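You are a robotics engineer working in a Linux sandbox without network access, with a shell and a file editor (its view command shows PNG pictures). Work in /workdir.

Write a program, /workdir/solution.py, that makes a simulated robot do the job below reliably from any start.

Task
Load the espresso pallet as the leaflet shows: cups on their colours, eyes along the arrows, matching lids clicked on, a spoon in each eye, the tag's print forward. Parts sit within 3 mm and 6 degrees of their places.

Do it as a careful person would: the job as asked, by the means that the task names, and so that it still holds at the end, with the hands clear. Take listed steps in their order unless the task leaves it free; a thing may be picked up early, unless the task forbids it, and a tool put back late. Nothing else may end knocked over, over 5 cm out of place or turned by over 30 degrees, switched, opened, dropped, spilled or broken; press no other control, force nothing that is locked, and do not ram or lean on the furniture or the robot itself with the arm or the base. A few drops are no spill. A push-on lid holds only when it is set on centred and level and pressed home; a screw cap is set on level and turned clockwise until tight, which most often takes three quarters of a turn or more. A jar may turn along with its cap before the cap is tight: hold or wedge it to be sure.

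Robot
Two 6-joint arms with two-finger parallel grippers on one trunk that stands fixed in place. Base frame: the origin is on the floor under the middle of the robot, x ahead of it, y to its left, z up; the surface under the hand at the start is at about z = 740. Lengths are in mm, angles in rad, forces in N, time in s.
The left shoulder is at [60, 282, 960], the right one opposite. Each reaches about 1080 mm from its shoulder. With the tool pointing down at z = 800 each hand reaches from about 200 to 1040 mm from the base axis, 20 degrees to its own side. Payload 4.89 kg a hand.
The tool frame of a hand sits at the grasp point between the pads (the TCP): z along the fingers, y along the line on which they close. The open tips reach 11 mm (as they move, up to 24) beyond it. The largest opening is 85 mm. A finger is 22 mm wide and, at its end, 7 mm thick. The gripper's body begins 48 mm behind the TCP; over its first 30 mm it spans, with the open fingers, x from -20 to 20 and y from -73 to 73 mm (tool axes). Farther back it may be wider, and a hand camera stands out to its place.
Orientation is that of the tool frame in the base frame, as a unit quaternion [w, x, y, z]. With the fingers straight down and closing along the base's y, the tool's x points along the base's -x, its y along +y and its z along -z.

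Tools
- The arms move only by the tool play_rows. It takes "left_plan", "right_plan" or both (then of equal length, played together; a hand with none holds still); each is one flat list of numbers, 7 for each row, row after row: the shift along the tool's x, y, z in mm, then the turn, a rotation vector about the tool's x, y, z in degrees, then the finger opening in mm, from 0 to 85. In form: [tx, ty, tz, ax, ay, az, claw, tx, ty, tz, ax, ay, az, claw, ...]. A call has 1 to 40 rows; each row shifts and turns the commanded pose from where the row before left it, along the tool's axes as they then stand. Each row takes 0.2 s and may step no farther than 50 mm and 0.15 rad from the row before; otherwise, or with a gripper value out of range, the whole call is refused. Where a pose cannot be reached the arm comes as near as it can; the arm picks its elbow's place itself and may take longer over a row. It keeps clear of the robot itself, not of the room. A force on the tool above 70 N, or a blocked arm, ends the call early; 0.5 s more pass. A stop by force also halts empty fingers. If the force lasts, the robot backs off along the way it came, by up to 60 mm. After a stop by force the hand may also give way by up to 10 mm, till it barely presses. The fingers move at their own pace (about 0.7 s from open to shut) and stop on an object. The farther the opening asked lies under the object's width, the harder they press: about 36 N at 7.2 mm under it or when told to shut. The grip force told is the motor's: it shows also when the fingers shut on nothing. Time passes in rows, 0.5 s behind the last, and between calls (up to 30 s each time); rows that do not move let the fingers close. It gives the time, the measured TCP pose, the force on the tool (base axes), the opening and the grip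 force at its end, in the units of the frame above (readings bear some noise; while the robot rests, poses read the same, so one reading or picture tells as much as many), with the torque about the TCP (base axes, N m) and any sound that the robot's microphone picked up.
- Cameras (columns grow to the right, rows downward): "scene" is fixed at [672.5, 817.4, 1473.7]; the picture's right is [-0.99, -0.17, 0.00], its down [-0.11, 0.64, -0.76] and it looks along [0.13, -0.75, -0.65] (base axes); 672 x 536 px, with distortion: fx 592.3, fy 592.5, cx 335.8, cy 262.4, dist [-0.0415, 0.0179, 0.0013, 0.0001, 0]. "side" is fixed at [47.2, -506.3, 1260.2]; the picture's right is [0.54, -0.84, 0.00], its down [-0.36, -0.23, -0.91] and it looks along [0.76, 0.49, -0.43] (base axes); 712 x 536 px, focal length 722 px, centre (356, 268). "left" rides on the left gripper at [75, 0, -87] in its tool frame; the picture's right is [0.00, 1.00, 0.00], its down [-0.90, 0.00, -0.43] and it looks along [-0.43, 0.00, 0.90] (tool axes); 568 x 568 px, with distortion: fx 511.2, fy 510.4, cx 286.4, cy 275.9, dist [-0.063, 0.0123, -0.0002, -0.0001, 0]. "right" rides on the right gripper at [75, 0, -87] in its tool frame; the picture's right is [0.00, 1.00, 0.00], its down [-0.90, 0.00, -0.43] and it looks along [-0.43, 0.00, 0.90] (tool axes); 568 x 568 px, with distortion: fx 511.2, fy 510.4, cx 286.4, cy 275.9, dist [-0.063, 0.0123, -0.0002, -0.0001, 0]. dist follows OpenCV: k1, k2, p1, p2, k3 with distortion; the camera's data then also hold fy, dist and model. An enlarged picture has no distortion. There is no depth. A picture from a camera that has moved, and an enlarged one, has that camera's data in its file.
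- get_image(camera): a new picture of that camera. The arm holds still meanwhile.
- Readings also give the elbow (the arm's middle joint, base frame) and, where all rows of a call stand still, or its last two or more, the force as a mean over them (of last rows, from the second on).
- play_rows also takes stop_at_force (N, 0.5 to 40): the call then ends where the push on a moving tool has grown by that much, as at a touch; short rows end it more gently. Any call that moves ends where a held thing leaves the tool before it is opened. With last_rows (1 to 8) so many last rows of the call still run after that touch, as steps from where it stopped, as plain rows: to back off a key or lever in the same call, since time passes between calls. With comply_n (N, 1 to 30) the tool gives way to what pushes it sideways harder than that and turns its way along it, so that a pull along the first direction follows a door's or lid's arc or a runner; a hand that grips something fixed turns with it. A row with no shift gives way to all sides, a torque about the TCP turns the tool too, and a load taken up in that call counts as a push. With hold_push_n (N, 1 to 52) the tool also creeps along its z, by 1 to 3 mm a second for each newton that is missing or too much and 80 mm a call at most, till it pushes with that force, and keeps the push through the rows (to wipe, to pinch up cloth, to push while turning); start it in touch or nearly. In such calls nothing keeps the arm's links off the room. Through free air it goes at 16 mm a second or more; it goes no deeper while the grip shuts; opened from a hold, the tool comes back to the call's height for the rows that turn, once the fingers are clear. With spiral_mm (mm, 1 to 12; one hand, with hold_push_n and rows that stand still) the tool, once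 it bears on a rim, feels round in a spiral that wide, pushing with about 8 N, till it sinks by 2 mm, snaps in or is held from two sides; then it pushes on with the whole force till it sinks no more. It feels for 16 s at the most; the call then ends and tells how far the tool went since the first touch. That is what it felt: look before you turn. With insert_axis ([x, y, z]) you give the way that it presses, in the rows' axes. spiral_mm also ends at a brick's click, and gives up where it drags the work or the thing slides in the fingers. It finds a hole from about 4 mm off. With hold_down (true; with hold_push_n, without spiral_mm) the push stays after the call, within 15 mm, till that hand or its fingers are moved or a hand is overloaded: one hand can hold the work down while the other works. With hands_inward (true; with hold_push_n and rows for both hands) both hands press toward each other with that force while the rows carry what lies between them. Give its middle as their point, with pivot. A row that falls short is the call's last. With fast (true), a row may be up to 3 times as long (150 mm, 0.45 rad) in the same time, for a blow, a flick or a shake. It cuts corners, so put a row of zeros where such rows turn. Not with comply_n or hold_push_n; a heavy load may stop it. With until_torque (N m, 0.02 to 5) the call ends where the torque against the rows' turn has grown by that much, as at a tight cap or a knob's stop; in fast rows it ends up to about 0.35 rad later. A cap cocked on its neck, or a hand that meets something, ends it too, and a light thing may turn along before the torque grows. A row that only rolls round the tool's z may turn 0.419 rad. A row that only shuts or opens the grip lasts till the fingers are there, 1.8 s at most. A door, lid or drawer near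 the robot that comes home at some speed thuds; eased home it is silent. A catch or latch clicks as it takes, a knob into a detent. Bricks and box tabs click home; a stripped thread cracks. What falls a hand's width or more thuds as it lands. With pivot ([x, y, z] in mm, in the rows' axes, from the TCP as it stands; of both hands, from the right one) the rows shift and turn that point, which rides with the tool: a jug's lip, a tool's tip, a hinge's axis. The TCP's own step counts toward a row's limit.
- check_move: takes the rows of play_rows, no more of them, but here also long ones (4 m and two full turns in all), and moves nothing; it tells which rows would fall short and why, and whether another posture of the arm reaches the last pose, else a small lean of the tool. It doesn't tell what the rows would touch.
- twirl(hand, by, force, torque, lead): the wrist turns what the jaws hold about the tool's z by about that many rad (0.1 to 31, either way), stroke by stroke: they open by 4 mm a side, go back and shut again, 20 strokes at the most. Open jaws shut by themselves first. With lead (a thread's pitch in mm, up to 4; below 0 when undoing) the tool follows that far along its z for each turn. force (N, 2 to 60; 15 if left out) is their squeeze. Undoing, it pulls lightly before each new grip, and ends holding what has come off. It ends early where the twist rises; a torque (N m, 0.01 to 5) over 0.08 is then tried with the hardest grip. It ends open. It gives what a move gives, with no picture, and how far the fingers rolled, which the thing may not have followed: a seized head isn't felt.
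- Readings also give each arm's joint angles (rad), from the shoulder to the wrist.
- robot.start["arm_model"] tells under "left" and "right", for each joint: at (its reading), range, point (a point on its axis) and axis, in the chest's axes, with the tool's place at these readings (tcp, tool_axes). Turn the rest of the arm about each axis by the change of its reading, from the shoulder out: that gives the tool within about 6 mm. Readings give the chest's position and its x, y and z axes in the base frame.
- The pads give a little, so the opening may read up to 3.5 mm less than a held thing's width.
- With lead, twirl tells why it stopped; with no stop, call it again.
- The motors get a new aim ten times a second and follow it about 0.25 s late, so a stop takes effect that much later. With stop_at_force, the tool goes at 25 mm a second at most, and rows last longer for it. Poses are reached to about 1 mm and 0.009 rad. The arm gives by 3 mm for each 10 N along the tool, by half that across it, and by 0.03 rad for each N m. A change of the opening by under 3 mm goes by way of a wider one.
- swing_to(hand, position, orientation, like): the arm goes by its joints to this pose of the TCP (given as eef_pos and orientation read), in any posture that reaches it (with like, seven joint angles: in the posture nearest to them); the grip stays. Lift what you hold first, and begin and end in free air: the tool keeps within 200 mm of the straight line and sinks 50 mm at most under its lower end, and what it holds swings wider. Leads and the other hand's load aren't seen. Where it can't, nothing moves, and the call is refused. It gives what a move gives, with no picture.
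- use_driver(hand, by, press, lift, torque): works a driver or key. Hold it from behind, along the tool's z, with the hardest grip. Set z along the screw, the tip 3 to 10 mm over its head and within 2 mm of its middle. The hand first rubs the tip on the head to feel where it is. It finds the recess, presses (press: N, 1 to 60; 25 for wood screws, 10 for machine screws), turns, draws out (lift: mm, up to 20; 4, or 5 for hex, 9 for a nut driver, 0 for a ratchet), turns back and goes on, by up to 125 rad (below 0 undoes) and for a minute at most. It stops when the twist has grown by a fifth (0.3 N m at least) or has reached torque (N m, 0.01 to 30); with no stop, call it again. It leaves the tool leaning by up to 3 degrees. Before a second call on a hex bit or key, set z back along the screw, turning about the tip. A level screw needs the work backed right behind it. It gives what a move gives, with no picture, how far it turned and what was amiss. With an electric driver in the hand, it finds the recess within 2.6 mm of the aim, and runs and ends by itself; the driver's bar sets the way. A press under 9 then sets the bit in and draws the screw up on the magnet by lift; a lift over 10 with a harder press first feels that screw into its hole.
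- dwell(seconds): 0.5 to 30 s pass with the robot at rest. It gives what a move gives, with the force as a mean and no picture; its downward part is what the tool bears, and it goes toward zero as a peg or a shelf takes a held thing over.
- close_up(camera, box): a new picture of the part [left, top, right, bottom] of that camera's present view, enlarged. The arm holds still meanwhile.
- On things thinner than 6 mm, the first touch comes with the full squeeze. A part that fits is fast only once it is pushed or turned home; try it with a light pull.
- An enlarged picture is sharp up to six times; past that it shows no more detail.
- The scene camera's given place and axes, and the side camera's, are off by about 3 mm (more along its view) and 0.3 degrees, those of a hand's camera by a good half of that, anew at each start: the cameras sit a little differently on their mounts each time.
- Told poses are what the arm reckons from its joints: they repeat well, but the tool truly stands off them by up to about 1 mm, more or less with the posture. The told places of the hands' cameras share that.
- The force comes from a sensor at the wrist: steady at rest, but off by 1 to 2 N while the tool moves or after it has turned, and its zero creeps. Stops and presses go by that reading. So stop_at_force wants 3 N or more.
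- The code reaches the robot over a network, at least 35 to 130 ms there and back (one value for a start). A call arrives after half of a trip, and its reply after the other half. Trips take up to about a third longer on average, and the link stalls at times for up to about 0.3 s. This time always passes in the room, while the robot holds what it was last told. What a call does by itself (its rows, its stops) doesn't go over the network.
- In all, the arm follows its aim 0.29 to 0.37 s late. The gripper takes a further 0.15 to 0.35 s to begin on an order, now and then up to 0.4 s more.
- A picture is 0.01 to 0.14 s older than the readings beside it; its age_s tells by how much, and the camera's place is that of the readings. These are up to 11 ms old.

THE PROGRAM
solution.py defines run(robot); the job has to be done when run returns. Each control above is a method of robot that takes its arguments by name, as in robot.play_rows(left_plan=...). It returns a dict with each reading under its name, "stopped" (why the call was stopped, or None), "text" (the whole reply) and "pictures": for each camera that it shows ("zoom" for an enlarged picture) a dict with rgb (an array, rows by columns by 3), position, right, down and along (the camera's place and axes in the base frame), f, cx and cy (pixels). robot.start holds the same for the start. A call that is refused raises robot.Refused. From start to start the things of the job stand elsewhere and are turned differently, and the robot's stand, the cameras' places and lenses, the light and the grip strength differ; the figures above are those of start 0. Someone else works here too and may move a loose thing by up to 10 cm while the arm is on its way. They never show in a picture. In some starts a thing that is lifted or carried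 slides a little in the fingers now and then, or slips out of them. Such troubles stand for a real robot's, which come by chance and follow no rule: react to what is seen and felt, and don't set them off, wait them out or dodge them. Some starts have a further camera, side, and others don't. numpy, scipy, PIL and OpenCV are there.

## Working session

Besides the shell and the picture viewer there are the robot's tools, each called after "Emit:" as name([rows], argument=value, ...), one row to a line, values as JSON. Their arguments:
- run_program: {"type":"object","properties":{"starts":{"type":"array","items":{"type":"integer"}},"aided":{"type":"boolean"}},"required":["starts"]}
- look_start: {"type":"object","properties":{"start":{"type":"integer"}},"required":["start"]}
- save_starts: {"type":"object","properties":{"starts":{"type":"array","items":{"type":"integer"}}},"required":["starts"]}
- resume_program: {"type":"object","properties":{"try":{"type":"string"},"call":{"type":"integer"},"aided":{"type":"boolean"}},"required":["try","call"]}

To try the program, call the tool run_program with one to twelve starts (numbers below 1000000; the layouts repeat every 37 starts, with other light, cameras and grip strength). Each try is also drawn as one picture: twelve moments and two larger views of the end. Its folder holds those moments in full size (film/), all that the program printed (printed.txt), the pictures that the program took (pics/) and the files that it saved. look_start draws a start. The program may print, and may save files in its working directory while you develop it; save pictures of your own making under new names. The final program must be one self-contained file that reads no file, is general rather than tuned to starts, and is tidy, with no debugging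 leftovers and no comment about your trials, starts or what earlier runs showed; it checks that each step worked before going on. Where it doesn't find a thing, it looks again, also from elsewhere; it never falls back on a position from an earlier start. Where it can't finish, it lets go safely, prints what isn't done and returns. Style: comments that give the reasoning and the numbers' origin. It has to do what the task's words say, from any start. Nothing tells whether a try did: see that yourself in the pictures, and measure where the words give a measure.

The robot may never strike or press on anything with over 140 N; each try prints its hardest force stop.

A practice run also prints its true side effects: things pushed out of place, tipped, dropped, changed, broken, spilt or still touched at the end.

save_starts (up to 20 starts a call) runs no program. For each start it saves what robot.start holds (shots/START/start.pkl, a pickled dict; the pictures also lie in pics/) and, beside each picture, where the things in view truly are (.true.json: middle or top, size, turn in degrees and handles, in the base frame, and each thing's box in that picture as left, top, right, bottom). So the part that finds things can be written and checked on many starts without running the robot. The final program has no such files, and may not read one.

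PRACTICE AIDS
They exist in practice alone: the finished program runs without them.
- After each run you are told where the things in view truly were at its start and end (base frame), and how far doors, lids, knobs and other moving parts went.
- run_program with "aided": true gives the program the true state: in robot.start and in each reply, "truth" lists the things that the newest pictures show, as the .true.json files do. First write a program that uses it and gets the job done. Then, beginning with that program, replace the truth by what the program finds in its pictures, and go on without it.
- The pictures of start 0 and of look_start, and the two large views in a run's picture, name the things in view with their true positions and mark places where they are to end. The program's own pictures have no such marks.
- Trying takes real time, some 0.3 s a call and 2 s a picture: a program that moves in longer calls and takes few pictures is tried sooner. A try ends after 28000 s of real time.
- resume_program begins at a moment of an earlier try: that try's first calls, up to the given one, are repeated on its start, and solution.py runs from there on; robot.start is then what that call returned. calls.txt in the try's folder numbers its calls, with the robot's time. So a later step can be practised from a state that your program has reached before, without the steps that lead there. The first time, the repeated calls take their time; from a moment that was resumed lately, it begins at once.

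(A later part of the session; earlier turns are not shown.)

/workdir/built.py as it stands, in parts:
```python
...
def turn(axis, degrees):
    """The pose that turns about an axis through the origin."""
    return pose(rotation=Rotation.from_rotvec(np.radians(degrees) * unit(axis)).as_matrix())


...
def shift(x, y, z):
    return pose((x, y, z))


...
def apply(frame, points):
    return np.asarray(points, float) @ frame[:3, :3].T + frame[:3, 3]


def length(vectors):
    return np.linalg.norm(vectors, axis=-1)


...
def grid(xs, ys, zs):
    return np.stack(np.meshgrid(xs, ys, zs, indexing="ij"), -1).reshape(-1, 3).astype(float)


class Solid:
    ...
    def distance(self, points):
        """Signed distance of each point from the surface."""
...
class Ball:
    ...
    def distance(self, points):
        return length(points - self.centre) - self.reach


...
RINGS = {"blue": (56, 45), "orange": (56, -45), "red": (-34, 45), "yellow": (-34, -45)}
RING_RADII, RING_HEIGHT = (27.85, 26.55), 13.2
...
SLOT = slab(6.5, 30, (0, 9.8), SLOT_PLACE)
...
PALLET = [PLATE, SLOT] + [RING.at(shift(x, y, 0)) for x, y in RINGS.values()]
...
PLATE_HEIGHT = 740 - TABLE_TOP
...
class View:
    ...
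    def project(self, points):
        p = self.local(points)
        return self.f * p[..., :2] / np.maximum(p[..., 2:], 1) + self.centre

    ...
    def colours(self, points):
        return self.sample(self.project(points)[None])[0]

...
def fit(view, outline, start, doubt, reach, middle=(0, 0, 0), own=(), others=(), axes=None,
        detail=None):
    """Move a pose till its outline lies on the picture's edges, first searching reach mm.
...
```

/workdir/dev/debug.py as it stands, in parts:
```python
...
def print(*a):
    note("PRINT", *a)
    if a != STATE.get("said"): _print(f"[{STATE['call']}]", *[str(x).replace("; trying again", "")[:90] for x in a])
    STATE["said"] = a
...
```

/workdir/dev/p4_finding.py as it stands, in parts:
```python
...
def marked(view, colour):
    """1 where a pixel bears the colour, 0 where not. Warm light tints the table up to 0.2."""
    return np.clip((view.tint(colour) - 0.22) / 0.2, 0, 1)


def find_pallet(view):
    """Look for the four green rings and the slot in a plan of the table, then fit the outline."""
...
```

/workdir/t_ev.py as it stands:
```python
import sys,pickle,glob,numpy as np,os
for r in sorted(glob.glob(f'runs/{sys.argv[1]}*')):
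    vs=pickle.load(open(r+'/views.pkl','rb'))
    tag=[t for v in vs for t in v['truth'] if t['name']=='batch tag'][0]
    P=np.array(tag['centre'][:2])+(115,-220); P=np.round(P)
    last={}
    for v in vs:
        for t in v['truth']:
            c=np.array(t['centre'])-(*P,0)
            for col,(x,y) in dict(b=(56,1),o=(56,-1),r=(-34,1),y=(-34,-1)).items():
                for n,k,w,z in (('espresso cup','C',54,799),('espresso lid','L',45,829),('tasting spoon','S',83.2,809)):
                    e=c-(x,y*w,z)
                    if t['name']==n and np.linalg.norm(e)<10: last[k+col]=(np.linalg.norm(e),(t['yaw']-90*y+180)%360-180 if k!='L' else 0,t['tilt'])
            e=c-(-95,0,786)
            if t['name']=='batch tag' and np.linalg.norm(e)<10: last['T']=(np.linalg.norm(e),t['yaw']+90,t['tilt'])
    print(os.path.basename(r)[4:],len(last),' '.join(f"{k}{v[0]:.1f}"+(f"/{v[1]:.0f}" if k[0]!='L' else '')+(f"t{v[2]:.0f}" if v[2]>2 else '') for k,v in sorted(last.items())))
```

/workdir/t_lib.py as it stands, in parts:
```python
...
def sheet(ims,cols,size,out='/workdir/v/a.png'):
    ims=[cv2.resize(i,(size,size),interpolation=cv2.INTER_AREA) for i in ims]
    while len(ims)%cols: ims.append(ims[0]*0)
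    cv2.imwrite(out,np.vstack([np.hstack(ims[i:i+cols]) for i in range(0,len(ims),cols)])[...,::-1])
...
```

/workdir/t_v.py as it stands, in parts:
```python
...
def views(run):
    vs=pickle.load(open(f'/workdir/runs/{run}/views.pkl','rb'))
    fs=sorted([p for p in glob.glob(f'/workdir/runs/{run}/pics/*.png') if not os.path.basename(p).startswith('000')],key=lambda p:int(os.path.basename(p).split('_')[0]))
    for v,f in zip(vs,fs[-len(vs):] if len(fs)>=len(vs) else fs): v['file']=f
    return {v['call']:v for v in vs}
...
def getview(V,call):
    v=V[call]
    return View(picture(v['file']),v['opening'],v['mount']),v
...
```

Emit:
run_program(starts=[102,108,109,80,110,111,112,113,114,116,119,120], aided=true)

```text
start 102: the program ran to its end; ended at 526 s after 276 calls; force stops 0; side effects: none; picture: runs/023_start102/film.png
truly, at the start (base frame, mm): espresso cup middle [633.0, 104.0, 771.0], turned -86.0 degrees; tasting spoon middle [715.0, -115.0, 787.0], turned -90.0 degrees; espresso cup middle [633.0, 246.0, 771.0], turned 145.0 degrees; tasting spoon middle [715.0, -165.0, 787.0], turned -90.0 degrees; espresso cup middle [743.0, 324.0, 779.0], turned 148.0 degrees; tasting spoon middle [715.0, -215.0, 787.0], turned -90.0 degrees; espresso cup middle [882.0, 216.0, 779.0], turned 97.0 degrees; tasting spoon middle [715.0, -265.0, 787.0], turned -90.0 degrees; batch tag middle [700.0, 235.0, 766.0], turned -90.0 degrees; espresso lid middle [606.0, -19.0, 747.0], turned 34.0 degrees; espresso lid middle [891.0, -331.0, 753.0], turned -10.0 degrees; espresso lid middle [717.0, -340.0, 752.0], turned 4.0 degrees; espresso lid middle [635.0, -124.0, 751.0], turned 155.0 degrees; espresso pallet middle [815.0, 15.0,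 765.0], turned -90.0 degrees; cup set board middle [800.0, 15.0, 768.0], turned -90.0 degrees
truly, at the end (base frame, mm): espresso cup middle [871.0, 67.0, 799.0], turned 90.0 degrees; tasting spoon middle [871.0, 97.0, 809.0], turned 90.0 degrees; espresso cup middle [871.0, -39.0, 799.0], turned -91.0 degrees; tasting spoon middle [781.0, 96.0, 809.0], turned 88.0 degrees; espresso cup middle [781.0, 67.0, 799.0], turned 90.0 degrees; tasting spoon middle [870.0, -69.0, 809.0], turned -90.0 degrees; espresso cup middle [780.0, -39.0, 799.0], turned -90.0 degrees; tasting spoon middle [780.0, -69.0, 809.0], turned -89.0 degrees; batch tag middle [720.0, 15.0, 786.0], turned -90.0 degrees; espresso lid middle [871.0, 59.0, 829.0], turned 64.0 degrees; espresso lid middle [871.0, -30.0, 829.0], turned 80.0 degrees; espresso lid middle [781.0, 59.0, 829.0], turned 95.0 degrees; espresso lid middle [780.0, -31.0, 829.0], turned 155.0 degrees
calls 276 t 525.7 cpu 41

start 108: the program ran to its end; ended at 469 s after 261 calls; force stops 0; side effects: none; picture: runs/023_start108/film.png
truly, at the start (base frame, mm): espresso cup middle [830.0, 201.0, 779.0], turned 108.0 degrees; tasting spoon middle [715.0, -115.0, 787.0], turned -90.0 degrees; espresso cup middle [1067.0, 328.0, 771.0], turned -115.0 degrees; tasting spoon middle [715.0, -165.0, 787.0], turned -90.0 degrees; espresso cup middle [627.0, 325.0, 771.0], turned -172.0 degrees; tasting spoon middle [715.0, -215.0, 787.0], turned -90.0 degrees; espresso cup middle [800.0, 301.0, 779.0], turned 4.0 degrees; tasting spoon middle [715.0, -265.0, 787.0], turned -90.0 degrees; batch tag middle [700.0, 235.0, 766.0], turned -90.0 degrees; espresso lid middle [758.0, -377.0, 747.0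], turned 157.0 degrees; espresso lid middle [785.0, -182.0, 755.0], turned -5.0 degrees; espresso lid middle [949.0, -283.0, 753.0], turned 44.0 degrees; espresso lid middle [606.0, -229.0, 747.0], turned -132.0 degrees; espresso pallet middle [815.0, 15.0, 765.0], turned -90.0 degrees
truly, at the end (base frame, mm): espresso cup middle [871.0, 68.0, 799.0], turned 90.0 degrees; tasting spoon middle [870.0, 97.0, 809.0], turned 88.0 degrees; espresso cup middle [871.0, -38.0, 799.0], turned -89.0 degrees; tasting spoon middle [781.0, 97.0, 809.0], turned 89.0 degrees; espresso cup middle [782.0, 68.0, 799.0], turned 91.0 degrees; tasting spoon middle [871.0, -67.0, 809.0], turned -92.0 degrees; espresso cup middle [781.0, -38.0, 799.0], turned -90.0 degrees; tasting spoon middle [781.0, -67.0, 809.0], turned -92.0 degrees; batch tag middle [721.0, 16.0, 786.0], turned -90.0 degrees; espresso lid middle [871.0, 60.0, 829.0], turned -159.0 degrees; espresso lid middle [871.0, -29.0, 829.0], turned 25.0 degrees; espresso lid middle [782.0, 60.0, 829.0], turned 75.0 degrees; espresso lid middle [781.0, -30.0, 829.0], turned -117.0 degrees
calls 261 t 469.4 cpu 33

start 109: the program ran to its end; ended at 525 s after 282 calls; force stops 0; side effects: none; picture: runs/023_start109/film.png
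truly, at the start (base frame, mm): espresso cup middle [881.0, 291.0, 771.0], turned 76.0 degrees; tasting spoon middle [765.0, -215.0, 787.0], turned -90.0 degrees; espresso cup middle [671.0, -33.0, 771.0], turned 108.0 degrees; tasting spoon middle [765.0, -265.0, 787.0], turned -90.0 degrees; espresso cup middle [855.0, 167.0, 779.0], turned 92.0 degrees; tasting spoon middle [765.0, -315.0, 787.0], turned -90.0 degrees; espresso cup middle [1023.0, 263.0, 771.0], turned 158.0 degrees; tasting spoon middle [765.0, -365.0, 787.0], turned -90.0 degrees; batch tag middle [750.0, 135.0, 766.0], turned -90.0 degrees; espresso lid middle [1002.0, -368.0, 753.0], turned -133.0 degrees; espresso lid middle [890.0, -362.0, 755.0], turned 145.0 degrees; espresso lid middle [940.0, -250.0, 755.0], turned -90.0 degrees; espresso lid middle [759.0, -434.0, 752.0], turned 144.0 degrees; espresso pallet middle [865.0, -85.0, 765.0], turned -90.0 degrees; cup set board middle [850.0, -85.0, 768.0], turned -90.0 degrees
truly, at the end (base frame, mm): espresso cup middle [922.0, -30.0, 799.0], turned 89.0 degrees; tasting spoon middle [923.0, -1.0, 809.0], turned 88.0 degrees; espresso cup middle [920.0, -138.0, 799.0], turned -89.0 degrees; tasting spoon middle [830.0, -3.0, 809.0], turned 89.0 degrees; espresso cup middle [830.0, -32.0, 799.0], turned 90.0 degrees; tasting spoon middle [921.0, -167.0, 809.0], turned -90.0 degrees; espresso cup middle [831.0, -137.0, 799.0], turned -90.0 degrees; tasting spoon middle [831.0, -167.0, 809.0], turned -90.0 degrees; batch tag middle [770.0, -85.0, 786.0], turned -90.0 degrees; espresso lid middle [921.0, -39.0, 829.0], turned -123.0 degrees; espresso lid middle [920.0, -129.0, 829.0], turned 161.0 degrees; espresso lid middle [830.0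, -40.0, 829.0], turned -45.0 degrees; espresso lid middle [831.0, -129.0, 829.0], turned -141.0 degrees
[52] blue lid: it lies otherwise than it seemed
calls 282 t 524.8 cpu 42

start 80: the program ran to its end; ended at 508 s after 287 calls; force stops 0; side effects: none; picture: runs/023_start80/film.png
truly, at the start (base frame, mm): espresso cup middle [956.0, 438.0, 771.0], turned 97.0 degrees; tasting spoon middle [765.0, -115.0, 787.0], turned -90.0 degrees; espresso cup middle [923.0, 261.0, 779.0], turned -126.0 degrees; tasting spoon middle [765.0, -165.0, 787.0], turned -90.0 degrees; espresso cup middle [685.0, 268.0, 771.0], turned -98.0 degrees; tasting spoon middle [765.0, -215.0, 787.0], turned -90.0 degrees; espresso cup middle [660.0, 52.0, 771.0], turned -136.0 degrees; tasting spoon middle [765.0, -265.0, 787.0], turned -90.0 degrees; batch tag middle [750.0, 235.0, 766.0], turned -90.0 degrees; espresso lid middle [850.0, -135.0, 755.0], turned 88.0 degrees; espresso lid middle [778.0, -386.0, 747.0], turned -115.0 degrees; espresso lid middle [841.0, -245.0, 755.0], turned -159.0 degrees; espresso lid middle [677.0, -242.0, 747.0], turned 40.0 degrees
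truly, at the end (base frame, mm): espresso cup middle [921.0, 70.0, 799.0], turned 90.0 degrees; tasting spoon middle [922.0, 99.0, 809.0], turned 88.0 degrees; espresso cup middle [920.0, -38.0, 799.0], turned -90.0 degrees; tasting spoon middle [831.0, 98.0, 809.0], turned 87.0 degrees; espresso cup middle [831.0, 68.0, 799.0], turned 90.0 degrees; tasting spoon middle [920.0, -67.0, 809.0], turned -90.0 degrees; espresso cup middle [830.0, -38.0, 799.0], turned -91.0 degrees; tasting spoon middle [830.0, -66.0, 809.0], turned -93.0 degrees; batch tag middle [771.0, 15.0, 786.0], turned -90.0 degrees; espresso lid middle [921.0, 61.0, 829.0], turned 117.0 degrees; espresso lid middle [920.0, -29.0, 829.0], turned -70.0 degrees; espresso lid middle [831.0, 60.0, 829.0], turned -129.0 degrees; espresso lid middle [831.0, -29.0, 829.0], turned 52.0 degrees
calls 287 t 507.6 cpu 35

start 110: the program ran to its end; ended at 484 s after 275 calls; force stops 0; side effects: none; picture: runs/023_start110/film.png
truly, at the start (base frame, mm): espresso cup middle [602.0, 61.0, 766.0], turned -96.0 degrees; tasting spoon middle [715.0, -115.0, 787.0], turned -90.0 degrees; espresso cup middle [956.0, 355.0, 771.0], turned -113.0 degrees; tasting spoon middle [715.0, -165.0, 787.0], turned -90.0 degrees; espresso cup middle [612.0, 234.0, 771.0], turned 99.0 degrees; tasting spoon middle [715.0, -215.0, 787.0], turned -90.0 degrees; espresso cup middle [779.0, 177.0, 779.0], turned 149.0 degrees; tasting spoon middle [715.0, -265.0, 787.0], turned -90.0 degrees; batch tag middle [700.0, 235.0, 766.0], turned -90.0 degrees; espresso lid middle [960.0, -243.0, 752.0], turned -87.0 degrees; espresso lid middle [832.0, -400.0, 747.0], turned -98.0 degrees; espresso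 lid middle [677.0, -350.0, 751.0], turned -86.0 degrees; espresso lid middle [819.0, -141.0, 755.0], turned 12.0 degrees; espresso pallet middle [815.0, 15.0, 765.0], turned -90.0 degrees; cup set board middle [800.0, 15.0, 768.0], turned -90.0 degrees
truly, at the end (base frame, mm): espresso cup middle [871.0, 67.0, 799.0], turned 91.0 degrees; tasting spoon middle [870.0, 96.0, 809.0], turned 90.0 degrees; espresso cup middle [871.0, -38.0, 799.0], turned -90.0 degrees; tasting spoon middle [779.0, 98.0, 809.0], turned 91.0 degrees; espresso cup middle [780.0, 68.0, 799.0], turned 92.0 degrees; tasting spoon middle [871.0, -68.0, 809.0], turned -95.0 degrees; espresso cup middle [781.0, -39.0, 799.0], turned -91.0 degrees; tasting spoon middle [780.0, -68.0, 809.0], turned -91.0 degrees; batch tag middle [720.0, 15.0, 786.0], turned -90.0 degrees; espresso lid middle [871.0, 59.0, 829.0], turned -57.0 degrees; espresso lid middle [871.0, -30.0, 829.0], turned -53.0 degrees; espresso lid middle [781.0, 59.0, 829.0], turned -9.0 degrees; espresso lid middle [781.0, -30.0, 829.0], turned 27.0 degrees
calls 275 t 483.9 cpu 35

start 111: the program ran to its end; ended at 582 s after 299 calls; force stops 0; side effects: none; picture: runs/023_start111/film.png
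truly, at the start (base frame, mm): espresso cup middle [797.0, 398.0, 771.0], turned -79.0 degrees; tasting spoon middle [715.0, -115.0, 787.0], turned -90.0 degrees; espresso cup middle [597.0, 159.0, 754.0], turned 127.0 degrees; tasting spoon middle [715.0, -165.0, 787.0], turned -90.0 degrees; espresso cup middle [988.0, 308.0, 771.0], turned 163.0 degrees; tasting spoon middle [715.0, -215.0, 787.0], turned -90.0 degrees; espresso cup middle [884.0, 241.0, 779.0], turned 136.0 degrees; tasting spoon middle [715.0, -265.0, 787.0], turned -90.0 degrees; batch tag middle [700.0, 235.0, 766.0], turned -90.0 degrees; espresso lid middle [635.0, -303.0, 751.0], turned 93.0 degrees; espresso lid middle [891.0, -281.0, 755.0], turned -3.0 degrees; espresso lid middle [1019.0, -282.0, 747.0], turned -57.0 degrees; espresso lid middle [649.0, -43.0, 753.0], turned 170.0 degrees; espresso pallet middle [815.0, 15.0, 765.0], turned -90.0 degrees; cup set board middle [800.0, 15.0, 768.0], turned -90.0 degrees
truly, at the end (base frame, mm): espresso cup middle [872.0, 68.0, 799.0], turned 91.0 degrees; tasting spoon middle [870.0, 97.0, 809.0], turned 90.0 degrees; espresso cup middle [872.0, -38.0, 799.0], turned -90.0 degrees; tasting spoon middle [781.0, 97.0, 809.0], turned 88.0 degrees; espresso cup middle [781.0, 67.0, 799.0], turned 91.0 degrees; tasting spoon middle [872.0, -68.0, 809.0], turned -92.0 degrees; espresso cup middle [782.0, -39.0, 799.0], turned -92.0 degrees; tasting spoon middle [781.0, -68.0, 809.0], turned -91.0 degrees; batch tag middle [720.0, 14.0, 786.0], turned -90.0 degrees; espresso lid middle [872.0, 60.0, 829.0], turned 176.0 degrees; espresso lid middle [872.0, -29.0, 829.0], turned 27.0 degrees; espresso lid middle [782.0, 59.0, 829.0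], turned -26.0 degrees; espresso lid middle [782.0, -30.0, 829.0], turned -176.0 degrees
[70] blue lid: it lies otherwise than it seemed
calls 299 t 582.4 cpu 45

start 112: the program ran to its end; ended at 532 s after 287 calls; force stops 0; side effects: none; picture: runs/023_start112/film.png
truly, at the start (base frame, mm): espresso cup middle [679.0, 255.0, 771.0], turned -32.0 degrees; tasting spoon middle [765.0, -115.0, 787.0], turned -90.0 degrees; espresso cup middle [985.0, 281.0, 779.0], turned 62.0 degrees; tasting spoon middle [765.0, -165.0, 787.0], turned -90.0 degrees; espresso cup middle [808.0, 270.0, 779.0], turned 37.0 degrees; tasting spoon middle [765.0, -215.0, 787.0], turned -90.0 degrees; espresso cup middle [679.0, 59.0, 771.0], turned -156.0 degrees; tasting spoon middle [765.0, -265.0, 787.0], turned -90.0 degrees; batch tag middle [750.0, 235.0, 766.0], turned -90.0 degrees; espresso lid middle [864.0, -369.0, 747.0], turned 151.0 degrees; espresso lid middle [848.0, -199.0, 755.0], turned 16.0 degrees; espresso lid middle [657.0, -137.0, 747.0], turned 109.0 degrees; espresso lid middle [684.0, -257.0, 751.0], turned 122.0 degrees
truly, at the end (base frame, mm): espresso cup middle [922.0, 68.0, 799.0], turned 91.0 degrees; tasting spoon middle [922.0, 97.0, 809.0], turned 89.0 degrees; espresso cup middle [920.0, -39.0, 799.0], turned -90.0 degrees; tasting spoon middle [832.0, 98.0, 809.0], turned 87.0 degrees; espresso cup middle [831.0, 69.0, 799.0], turned 88.0 degrees; tasting spoon middle [920.0, -69.0, 809.0], turned -90.0 degrees; espresso cup middle [832.0, -38.0, 799.0], turned -90.0 degrees; tasting spoon middle [831.0, -68.0, 809.0], turned -91.0 degrees; batch tag middle [769.0, 14.0, 786.0], turned -90.0 degrees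; espresso lid middle [922.0, 59.0, 829.0], turned -162.0 degrees; espresso lid middle [921.0, -30.0, 829.0], turned -15.0 degrees; espresso lid middle [831.0, 60.0, 829.0], turned 123.0 degrees; espresso lid middle [832.0, -30.0, 829.0], turned 138.0 degrees
calls 287 t 531.9 cpu 44

start 113: the program ran to its end; ended at 495 s after 262 calls; force stops 0; side effects: none; picture: runs/023_start113/film.png
truly, at the start (base frame, mm): espresso cup middle [833.0, 240.0, 779.0], turned -52.0 degrees; tasting spoon middle [715.0, -65.0, 787.0], turned -90.0 degrees; espresso cup middle [821.0, 353.0, 779.0], turned 102.0 degrees; tasting spoon middle [715.0, -115.0, 787.0], turned -90.0 degrees; espresso cup middle [665.0, 384.0, 779.0], turned 60.0 degrees; tasting spoon middle [715.0, -165.0, 787.0], turned -90.0 degrees; espresso cup middle [1011.0, 360.0, 771.0], turned -32.0 degrees; tasting spoon middle [715.0, -215.0, 787.0], turned -90.0 degrees; batch tag middle [700.0, 285.0, 766.0], turned -90.0 degrees; espresso lid middle [875.0, -287.0, 752.0], turned 136.0 degrees; espresso lid middle [777.0, -275.0, 754.0], turned -88.0 degrees; espresso lid middle [890.0, -100.0, 755.0], turned -90.0 degrees; espresso lid middle [645.0, 75.0, 752.0], turned 8.0 degrees; espresso pallet middle [815.0, 65.0, 765.0], turned -90.0 degrees
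truly, at the end (base frame, mm): espresso cup middle [871.0, 119.0, 799.0], turned 90.0 degrees; tasting spoon middle [871.0, 148.0, 809.0], turned 89.0 degrees; espresso cup middle [871.0, 12.0, 799.0], turned -90.0 degrees; tasting spoon middle [780.0, 149.0, 809.0], turned 88.0 degrees; espresso cup middle [781.0, 120.0, 799.0], turned 91.0 degrees; tasting spoon middle [872.0, -17.0, 809.0], turned -90.0 degrees; espresso cup middle [780.0, 11.0, 799.0], turned -88.0 degrees; tasting spoon middle [781.0, -18.0, 809.0], turned -89.0 degrees; batch tag middle [720.0, 65.0, 786.0], turned -90.0 degrees; espresso lid middle [871.0, 110.0, 829.0], turned -118.0 degrees; espresso lid middle [871.0, 20.0, 829.0], turned 19.0 degrees; espresso lid middle [781.0, 111.0, 829.0], turned -75.0 degrees; espresso lid middle [780.0, 20.0, 829.0], turned -5.0 degrees
calls 262 t 495.0 cpu 37

start 114: the program crashed; ended at 35 s after 16 calls; force stops 0; side effects: none; picture: runs/023_start114/film.png
truly, at the start (base frame, mm): espresso cup middle [754.0, 282.0, 779.0], turned 1.0 degrees; tasting spoon middle [715.0, -15.0, 787.0], turned -90.0 degrees; espresso cup middle [836.0, 476.0, 771.0], turned 140.0 degrees; tasting spoon middle [715.0, -65.0, 787.0], turned -90.0 degrees; espresso cup middle [715.0, 505.0, 765.0], turned 112.0 degrees; tasting spoon middle [715.0, -115.0, 787.0], turned -90.0 degrees; espresso cup middle [618.0, 318.0, 771.0], turned -96.0 degrees; tasting spoon middle [715.0, -165.0, 787.0], turned -90.0 degrees; batch tag middle [700.0, 335.0, 766.0], turned -90.0 degrees; espresso lid middle [904.0, -227.0, 753.0], turned 168.0 degrees; espresso lid middle [646.0, -204.0, 752.0], turned 27.0 degrees; espresso lid middle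 [882.0, -39.0, 755.0], turned 21.0 degrees; espresso lid middle [649.0, -45.0, 753.0], turned 11.0 degrees; espresso pallet middle [815.0, 115.0, 765.0], turned -90.0 degrees; cup set board middle [800.0, 115.0, 768.0], turned -90.0 degrees
truly, at the end (base frame, mm): espresso cup middle [754.0, 282.0, 779.0], turned 1.0 degrees; tasting spoon middle [715.0, -15.0, 787.0], turned -90.0 degrees; espresso cup middle [836.0, 476.0, 771.0], turned 140.0 degrees; tasting spoon middle [715.0, -65.0, 787.0], turned -90.0 degrees; espresso cup middle [715.0, 505.0, 765.0], turned 112.0 degrees; tasting spoon middle [715.0, -115.0, 787.0], turned -90.0 degrees; espresso cup middle [618.0, 318.0, 771.0], turned -96.0 degrees; tasting spoon middle [715.0, -165.0, 787.0], turned -90.0 degrees; batch tag middle [700.0, 335.0, 766.0], turned -90.0 degrees; espresso lid middle [904.0, -227.0, 753.0], turned 168.0 degrees; espresso lid middle [646.0, -204.0, 752.0], turned 27.0 degrees; espresso lid middle [882.0, -39.0, 755.0], turned 21.0 degrees; espresso lid middle [649.0, -45.0, 753.0], turned 11.0 degrees
[16] Not done: the pallet isn't to be seen. Still to be loaded: all parts.
calls 16 t 34.7 cpu 2
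Traceback (most recent call last):
  File "solution.py", line 2403, in run
    _run(Spy(robot))
    ~~~~^^^^^^^^^^^^
  File "solution.py", line 2284, in run
    job.withdraw()
    ~~~~~~~~~~~~^^
  File "solution.py", line 2269, in withdraw
    self.recover()
    ~~~~~~~~~~~~^^
  File "solution.py", line 2325, in new
    if after: after(self, r, *a, **k)
              ~~~~~^^^^^^^^^^^^^^^^^^
  File "solution.py", line 2375, in <lambda>
    wrap(Job, "recover", lambda s, r, *a: snapshot(s))
                                          ~~~~~~~~^^^
  File "solution.py", line 2373, in snapshot
    STATES.append(dict(call=STATE["call"], mounts={h: a.mount for h, a in job.arms.items()}, pallet=b.pallet, leaflet=b.leaflet, parts={str(p): dict(vars(p)) for p in b.parts}))
                                                                                                    ^^^^^^^^
AttributeError: 'NoneType' object has no attribute 'pallet'

start 116: the program ran to its end; ended at 604 s after 305 calls; force stops 0; side effects: none; picture: runs/023_start116/film.png
truly, at the start (base frame, mm): espresso cup middle [726.0, 283.0, 771.0], turned 161.0 degrees; tasting spoon middle [815.0, -15.0, 787.0], turned -90.0 degrees; espresso cup middle [945.0, 307.0, 779.0], turned 26.0 degrees; tasting spoon middle [815.0, -65.0, 787.0], turned -90.0 degrees; espresso cup middle [952.0, 420.0, 779.0], turned -78.0 degrees; tasting spoon middle [815.0, -115.0, 787.0], turned -90.0 degrees; espresso cup middle [728.0, 129.0, 771.0], turned -154.0 degrees; tasting spoon middle [815.0, -165.0, 787.0], turned -90.0 degrees; batch tag middle [800.0, 335.0, 766.0], turned -90.0 degrees; espresso lid middle [906.0, -151.0, 755.0], turned -156.0 degrees; espresso lid middle [725.0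, -136.0, 747.0], turned -165.0 degrees; espresso lid middle [1006.0, -196.0, 755.0], turned -49.0 degrees; espresso lid middle [750.0, -240.0, 751.0], turned 47.0 degrees
truly, at the end (base frame, mm): espresso cup middle [971.0, 168.0, 799.0], turned 91.0 degrees; tasting spoon middle [971.0, 197.0, 809.0], turned 90.0 degrees; espresso cup middle [971.0, 61.0, 799.0], turned -90.0 degrees; tasting spoon middle [881.0, 198.0, 809.0], turned 91.0 degrees; espresso cup middle [880.0, 168.0, 799.0], turned 90.0 degrees; tasting spoon middle [972.0, 31.0, 809.0], turned -92.0 degrees; espresso cup middle [880.0, 62.0, 799.0], turned -89.0 degrees; tasting spoon middle [881.0, 33.0, 809.0], turned -89.0 degrees; batch tag middle [821.0, 114.0, 786.0], turned -90.0 degrees; espresso lid middle [972.0, 159.0, 829.0], turned -158.0 degrees; espresso lid middle [971.0, 70.0, 829.0], turned -150.0 degrees; espresso lid middle [880.0, 159.0, 829.0], turned -18.0 degrees; espresso lid middle [880.0, 71.0, 829.0], turned 167.0 degrees
calls 305 t 603.5 cpu 64

start 119: the program ran to its end; ended at 540 s after 292 calls; force stops 0; side effects: none; picture: runs/023_start119/film.png
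truly, at the start (base frame, mm): espresso cup middle [868.0, 206.0, 779.0], turned 29.0 degrees; tasting spoon middle [715.0, -115.0, 787.0], turned -90.0 degrees; espresso cup middle [633.0, 288.0, 771.0], turned -135.0 degrees; tasting spoon middle [715.0, -165.0, 787.0], turned -90.0 degrees; espresso cup middle [739.0, 398.0, 759.0], turned 13.0 degrees; tasting spoon middle [715.0, -215.0, 787.0], turned -90.0 degrees; espresso cup middle [1007.0, 334.0, 771.0], turned 29.0 degrees; tasting spoon middle [715.0, -265.0, 787.0], turned -90.0 degrees; batch tag middle [700.0, 235.0, 766.0], turned -90.0 degrees; espresso lid middle [654.0, -111.0, 754.0], turned -83.0 degrees; espresso lid middle [850.0, -398.0, 747.0], turned -7.0 degrees; espresso lid middle [924.0, -162.0, 755.0], turned -14.0 degrees; espresso lid middle [742.0, -387.0, 747.0], turned 77.0 degrees; espresso pallet middle [815.0, 15.0, 765.0], turned -90.0 degrees; cup set board middle [800.0, 15.0, 768.0], turned -90.0 degrees
truly, at the end (base frame, mm): espresso cup middle [870.0, 69.0, 799.0], turned 90.0 degrees; tasting spoon middle [869.0, 99.0, 809.0], turned 90.0 degrees; espresso cup middle [871.0, -38.0, 799.0], turned -90.0 degrees; tasting spoon middle [781.0, 99.0, 809.0], turned 87.0 degrees; espresso cup middle [781.0, 70.0, 799.0], turned 89.0 degrees; tasting spoon middle [871.0, -67.0, 809.0], turned -93.0 degrees; espresso cup middle [781.0, -40.0, 799.0], turned -90.0 degrees; tasting spoon middle [781.0, -69.0, 809.0], turned -90.0 degrees; batch tag middle [720.0, 14.0, 786.0], turned -90.0 degrees; espresso lid middle [870.0, 61.0, 829.0], turned 23.0 degrees; espresso lid middle [871.0, -29.0, 829.0], turned 38.0 degrees; espresso lid middle [781.0, 61.0, 829.0],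 turned 0.0 degrees; espresso lid middle [781.0, -31.0, 829.0], turned 106.0 degrees
calls 292 t 540.2 cpu 37

start 120: the program ran to its end; ended at 656 s after 358 calls; force stops 0; side effects: none; picture: runs/023_start120/film.png
truly, at the start (base frame, mm): espresso cup middle [609.0, 327.0, 759.0], turned 86.0 degrees; tasting spoon middle [715.0, -65.0, 787.0], turned -90.0 degrees; espresso cup middle [890.0, 285.0, 779.0], turned 53.0 degrees; tasting spoon middle [715.0, -115.0, 787.0], turned -90.0 degrees; espresso cup middle [802.0, 454.0, 759.0], turned -6.0 degrees; tasting spoon middle [715.0, -165.0, 787.0], turned -90.0 degrees; espresso cup middle [925.0, 480.0, 771.0], turned -9.0 degrees; tasting spoon middle [715.0, -215.0, 787.0], turned -90.0 degrees; batch tag middle [700.0, 285.0, 766.0], turned -90.0 degrees; espresso lid middle [620.0, -105.0, 747.0], turned -60.0 degrees; espresso lid middle [654.0, -300.0, 747.0], turned -41.0 degrees; espresso lid middle [767.0, -284.0, 752.0], turned -106.0 degrees; espresso lid middle [1035.0, -207.0, 747.0], turned -5.0 degrees; espresso pallet middle [815.0, 65.0, 765.0], turned -90.0 degrees; cup set board middle [800.0, 65.0, 768.0], turned -90.0 degrees
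truly, at the end (base frame, mm): espresso cup middle [871.0, 118.0, 799.0], turned 90.0 degrees; tasting spoon middle [870.0, 148.0, 809.0], turned 89.0 degrees; espresso cup middle [870.0, 11.0, 799.0], turned -90.0 degrees; tasting spoon middle [780.0, 147.0, 809.0], turned 90.0 degrees; espresso cup middle [781.0, 118.0, 799.0], turned 91.0 degrees; tasting spoon middle [870.0, -18.0, 809.0], turned -90.0 degrees; espresso cup middle [781.0, 11.0, 799.0], turned -90.0 degrees; tasting spoon middle [781.0, -19.0, 809.0], turned -89.0 degrees; batch tag middle [720.0, 65.0, 786.0], turned -90.0 degrees; espresso lid middle [871.0, 110.0, 829.0], turned -44.0 degrees; espresso lid middle [870.0, 20.0, 829.0], turned -41.0 degrees; espresso lid middle [781.0, 110.0, 829.0], turned -10.0 degrees; espresso lid middle [781.0, 20.0, 829.0], turned 25.0 degrees
[117] red cup: it lies otherwise than it seemed
[155] yellow cup: stopped in row 12 (left hand): the held thing left the tool; the commanded pos
[167] yellow cup: stopped in row 2 (left hand): the held thing left the tool; the commanded pose
calls 358 t 655.9 cpu 49
```

```bash
cd /workdir; export OMP_NUM_THREADS=1 OPENBLAS_NUM_THREADS=1; mv runs/023_start114 runs/x23_start114; python t_ev.py 023; mv runs/x23_start114 runs/023_start114; cat > t_114.py <<'E'
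from t_v import *
V=views('023_start114'); ims=[]
for c in list(V)[:3]:
    view,v=getview(V,c); ims.append((view.image*255).astype(np.uint8)); ims.append(np.dstack([(marked(view,'green')*255).astype(np.uint8)]*3))
    hsv=cv2.cvtColor(view.image,cv2.COLOR_RGB2HSV)
    P=shift(815,115,PLATE_HEIGHT)
    for p in apply(P,[(56+27,45,6),(56,45+25.5,13.2),(-95-5,0,9.8)]): print(c,cv2.cvtColor(view.colours([p])[None],cv2.COLOR_RGB2HSV)[0,0])
    print(fit(view,pallet_outline,P,[6,6,0,0,0,3],7,own=PALLET)[1:])
sheet(ims,2,500)
E
python t_114.py
```

```text
start102 13 Cb2.0/0 Co0.0/-1 Cr2.0/0 Cy1.0/0 Lb1.0 Lo0.0 Lr1.0 Ly1.4 Sb1.2/0 So1.3/0 Sr2.2/-2 Sy1.3/1 T0.0/0
start108 13 Cb1.0/0 Co1.0/1 Cr1.4/1 Cy1.0/0 Lb0.0 Lo1.0 Lr1.0 Ly0.0 Sb1.6/-2 So1.2/-2 Sr1.2/-1 Sy1.2/-2 T1.4/0
start109 13 Cb1.4/-1 Co1.4/1 Cr1.4/0 Cy2.0/0 Lb1.0 Lo1.4 Lr1.0 Ly1.0 Sb2.2/-2 So1.2/0 Sr1.6/-1 Sy1.2/0 T0.0/0
start110 13 Cb2.0/1 Co1.0/0 Cr1.4/2 Cy0.0/-1 Lb1.0 Lo0.0 Lr1.0 Ly0.0 Sb2.4/0 So0.2/-5 Sr2.0/1 Sy1.0/-1 T0.0/0
start111 13 Cb1.4/1 Co1.4/0 Cr2.0/1 Cy1.0/-2 Lb1.0 Lo1.4 Lr1.4 Ly1.0 Sb1.6/0 So1.0/-2 Sr1.2/-2 Sy0.2/-1 T1.0/0
start112 13 Cb1.4/1 Co1.0/0 Cr0.0/-2 Cy1.4/0 Lb1.4 Lo0.0 Lr0.0 Ly1.0 Sb1.6/-1 So1.3/0 Sr1.0/-3 Sy0.2/-1 T1.4/0
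start113 13 Cb0.0/0 Co1.0/0 Cr1.0/1 Cy1.0/2 Lb0.0 Lo0.0 Lr1.0 Ly1.0 Sb0.2/-1 So1.6/0 Sr1.3/-2 Sy0.2/1 T0.0/0
start116 13 Cb1.0/1 Co0.0/0 Cr1.4/0 Cy1.4/1 Lb1.4 Lo0.0 Lr1.4 Ly1.4 Sb1.2/0 So1.3/-2 Sr0.2/1 Sy1.2/1 T1.4/0
start119 13 Cb1.0/0 Co1.0/0 Cr1.0/-1 Cy1.0/0 Lb1.4 Lo1.0 Lr1.0 Ly1.0 Sb2.2/0 So1.2/-3 Sr0.8/-3 Sy0.8/0 T1.0/0
start120 13 Cb1.0/0 Co1.0/0 Cr1.0/1 Cy0.0/0 Lb0.0 Lo1.0 Lr0.0 Ly0.0 Sb1.0/-1 So1.0/0 Sr1.6/0 Sy0.8/1 T0.0/0
start80 13 Cb1.0/0 Co1.4/0 Cr1.0/0 Cy1.4/-1 Lb1.0 Lo1.4 Lr0.0 Ly1.0 Sb1.3/-2 So1.6/0 Sr0.2/-3 Sy2.4/-3 T1.0/0
3 [100.23   0.88   0.36]
3 [99.66  0.68  0.61]
3 [100.91   0.7    0.51]
(0.9924242496490479, 264)
5 [99.06  0.9   0.34]
5 [99.77  0.66  0.56]
5 [100.22   0.7    0.53]
(0.9922178983688354, 257)
8 [30.6   0.12  0.19]
8 [102.74   0.76   0.46]
8 [102.16   0.73   0.51]
(0.8655462265014648, 119)
```

View /workdir/v/a.png

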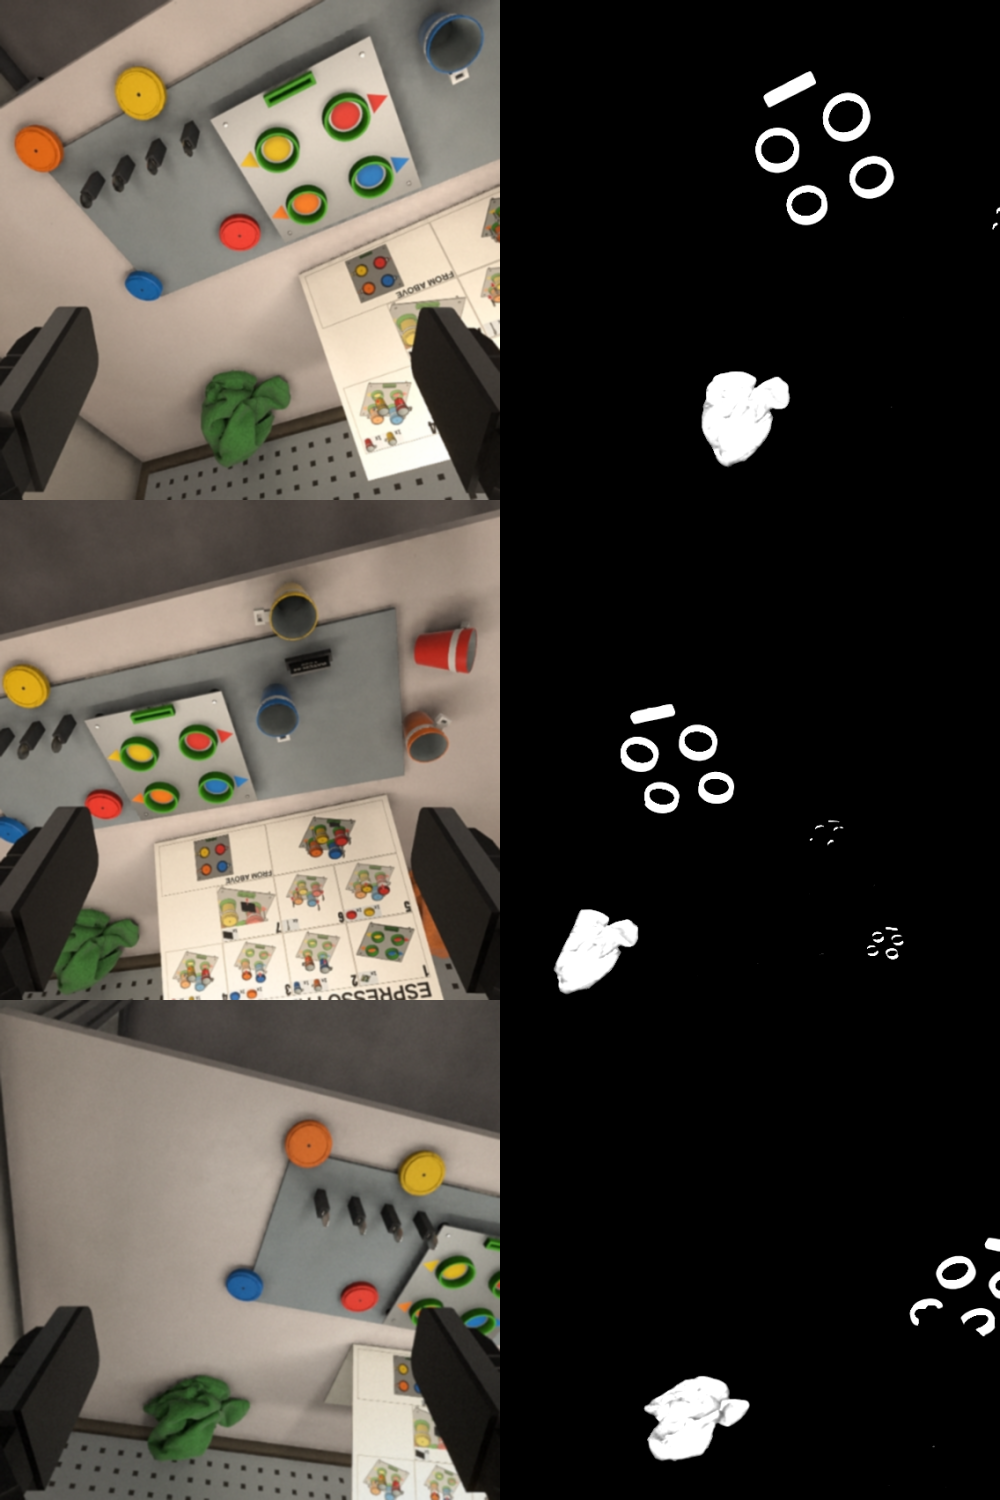

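```bash
cd /workdir && export OMP_NUM_THREADS=1 OPENBLAS_NUM_THREADS=1; cat > t_114.py <<'E'
from t_v import *
V=views('023_start114'); ims=[]
for c in list(V)[:3]:
    view,v=getview(V,c)
    step, xs, ys = 2, np.arange(450, 1200, 2), np.arange(-450, 450, 2)
    points = grid(xs, ys, [PLATE_HEIGHT + RING_HEIGHT / 2])
    pixels = view.project(points).reshape(len(xs), len(ys), 2).astype(np.float32)
    plan = cv2.remap(marked(view, "green"), pixels, None, cv2.INTER_LINEAR)
    span = np.arange(-120, 121, step); out=[]
    for yaw in range(-30, 31, 3):
        p = apply(turn(Z, -yaw), grid(span, span, [5]))
        green = SLOT.distance(p) < 0
        for centre in RINGS.values():
            green |= np.abs(length(p[:, :2] - centre) - RING_RADII[1] + 2) < 4
        scores = cv2.matchTemplate(plan, green.reshape(len(span), -1).astype(np.float32), cv2.TM_CCOEFF_NORMED)
        i, j = np.unravel_index(scores.argmax(), scores.shape)
        out.append((round(float(scores[i,j]),2),yaw,int(xs[i]+120),int(ys[j]+120)))
    print(c,sorted(out)[-4:], find_pallet(view))
E
python t_114.py; cat runs/023_start114/log.txt | cut -c1-150
```

```text
3 [(1.0, -30, 1058, -40), (1.0, -18, 1030, -8), (1.0, -6, 1028, -20), (1.0, 6, 1028, -32)] None
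5 [(1.0, 18, 1058, 92), (1.0, 21, 1054, 10), (1.0, 27, 1040, 86), (1.0, 30, 1032, 48)] None
8 [(1.0, 12, 1038, 78), (1.0, 18, 1030, 18), (1.0, 24, 1062, 22), (1.0, 30, 1058, -8)] None
[  0   0.0] camera_mount 0.87 [-0.5  1.3  1.1] cpu 0.1
[  0   0.0] camera_mount 0.92 [-0.6  1.3  0.5] cpu 0.1
[  0   0.0] mounts [array([-0.5,  1.3,  1.1]), array([-0.6,  1.3,  0.5])]
[  1   3.3]    play r 12 claw 85.0  -> [ 330.4 -304.8 1040. ] Tq [-2.  3.  0.] w 85.1 F [ 0.2  0.2 -0.1]  
[  2   6.4]    play l 12 claw 85.0  -> [ 628.8  117.2 1214.6] Tq [-13. -15.   3.] w 85.1 F [-1.   0.8 -0.6]  
[  3   6.4] camera_mount 0.98 [-0.5  1.3  0.9] cpu 0.1
[  4   9.4]    play l 10 claw 85.0  -> [ 507.1  309.2 1214.8] Tq [0. 0. 4.] w 85.1 F [ 0.1  0.  -0.3]  
[  6  12.6]    play l 11 claw 85.0  -> [ 299.9  349.2 1039.7] Tq [-5. -5.  1.] w 85.1 F [-0.2  0.3 -0.3]  
[  7  15.5]    play r 11 claw 85.0  -> [ 507.  -309.2 1214.8] Tq [-3. -6. -3.] w 85.1 F [-0.2  0.4 -0.5]  
[  8  15.5] camera_mount 0.87 [-0.6  1.3  0.5] cpu 0.1
[  9  18.7]    play r 11 claw 85.0  -> [ 329.8 -304.9 1040.2] Tq [-4.  7. -1.] w 85.1 F [0.5 0.3 0.3]  
[ 10  22.8]    play l 17 claw 85.0  -> [ 756.5  257.3 1214.2] Tq [ -6. -12.   4.] w 85.1 F [-0.9  0.3  0.3]  
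[ 12  27.2]    play l 17 claw 85.0  -> [ 300.2  349.8 1039.3] Tq [ 0. -3.  1.] w 85.1 F [-0.2  0.   0.4]  
[ 13  31.1]    play r 16 claw 85.0  -> [ 756.4 -256.7 1214.7] Tq [ 4.  1. -1.] w 85.1 F [ 0.3 -0.1 -0.5]  
[ 14  31.1] camera_mount 0.98 [-0.7  1.2  0.5] cpu 0.1
[ 15  34.7]    play r 13 claw 85.0  -> [ 445.9 -144.4 1214.3] Tq [12. 13.  1.] w 85.1 F [ 1.1 -0.5  0.1]  
[ 16  34.7] PRINT Not done: the pallet isn't to be seen. Still to be loaded: all parts.
[ 16  34.7] Traceback (most recent call last):
  File "solution.py", line 2403, in run
    _run(Spy(robot))
    ~~~~^^^^^^^^^^^^
  File "solution.py", line 2284, in run
    job.withdraw()
    ~~~~~~~~~~~~^^
  File "solution.py", line 2269, in withdraw
    self.recover()
    ~~~~~~~~~~~~^^
  File "solution.py", line 2325, in new
    if after: after(self, r, *a, **k)
              ~~~~~^^^^^^^^^^^^^^^^^^
  File "solution.py", line 2375, in <lambda>
    wrap(Job, "recover", lambda s, r, *a: snapshot(s))
                                          ~~~~~~~~^^^
  File "solution.py", line 2373, in snapshot
    STATES.append(dict(call=STATE["call"], mounts={h: a.mount for h, a in job.arms.items()}, pallet=b.pallet, leaflet=b.leaflet, parts={str(p): dict(v
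                                                                                                    ^^^^^^^^
AttributeError: 'NoneType' object has no attribute 'pallet'
```

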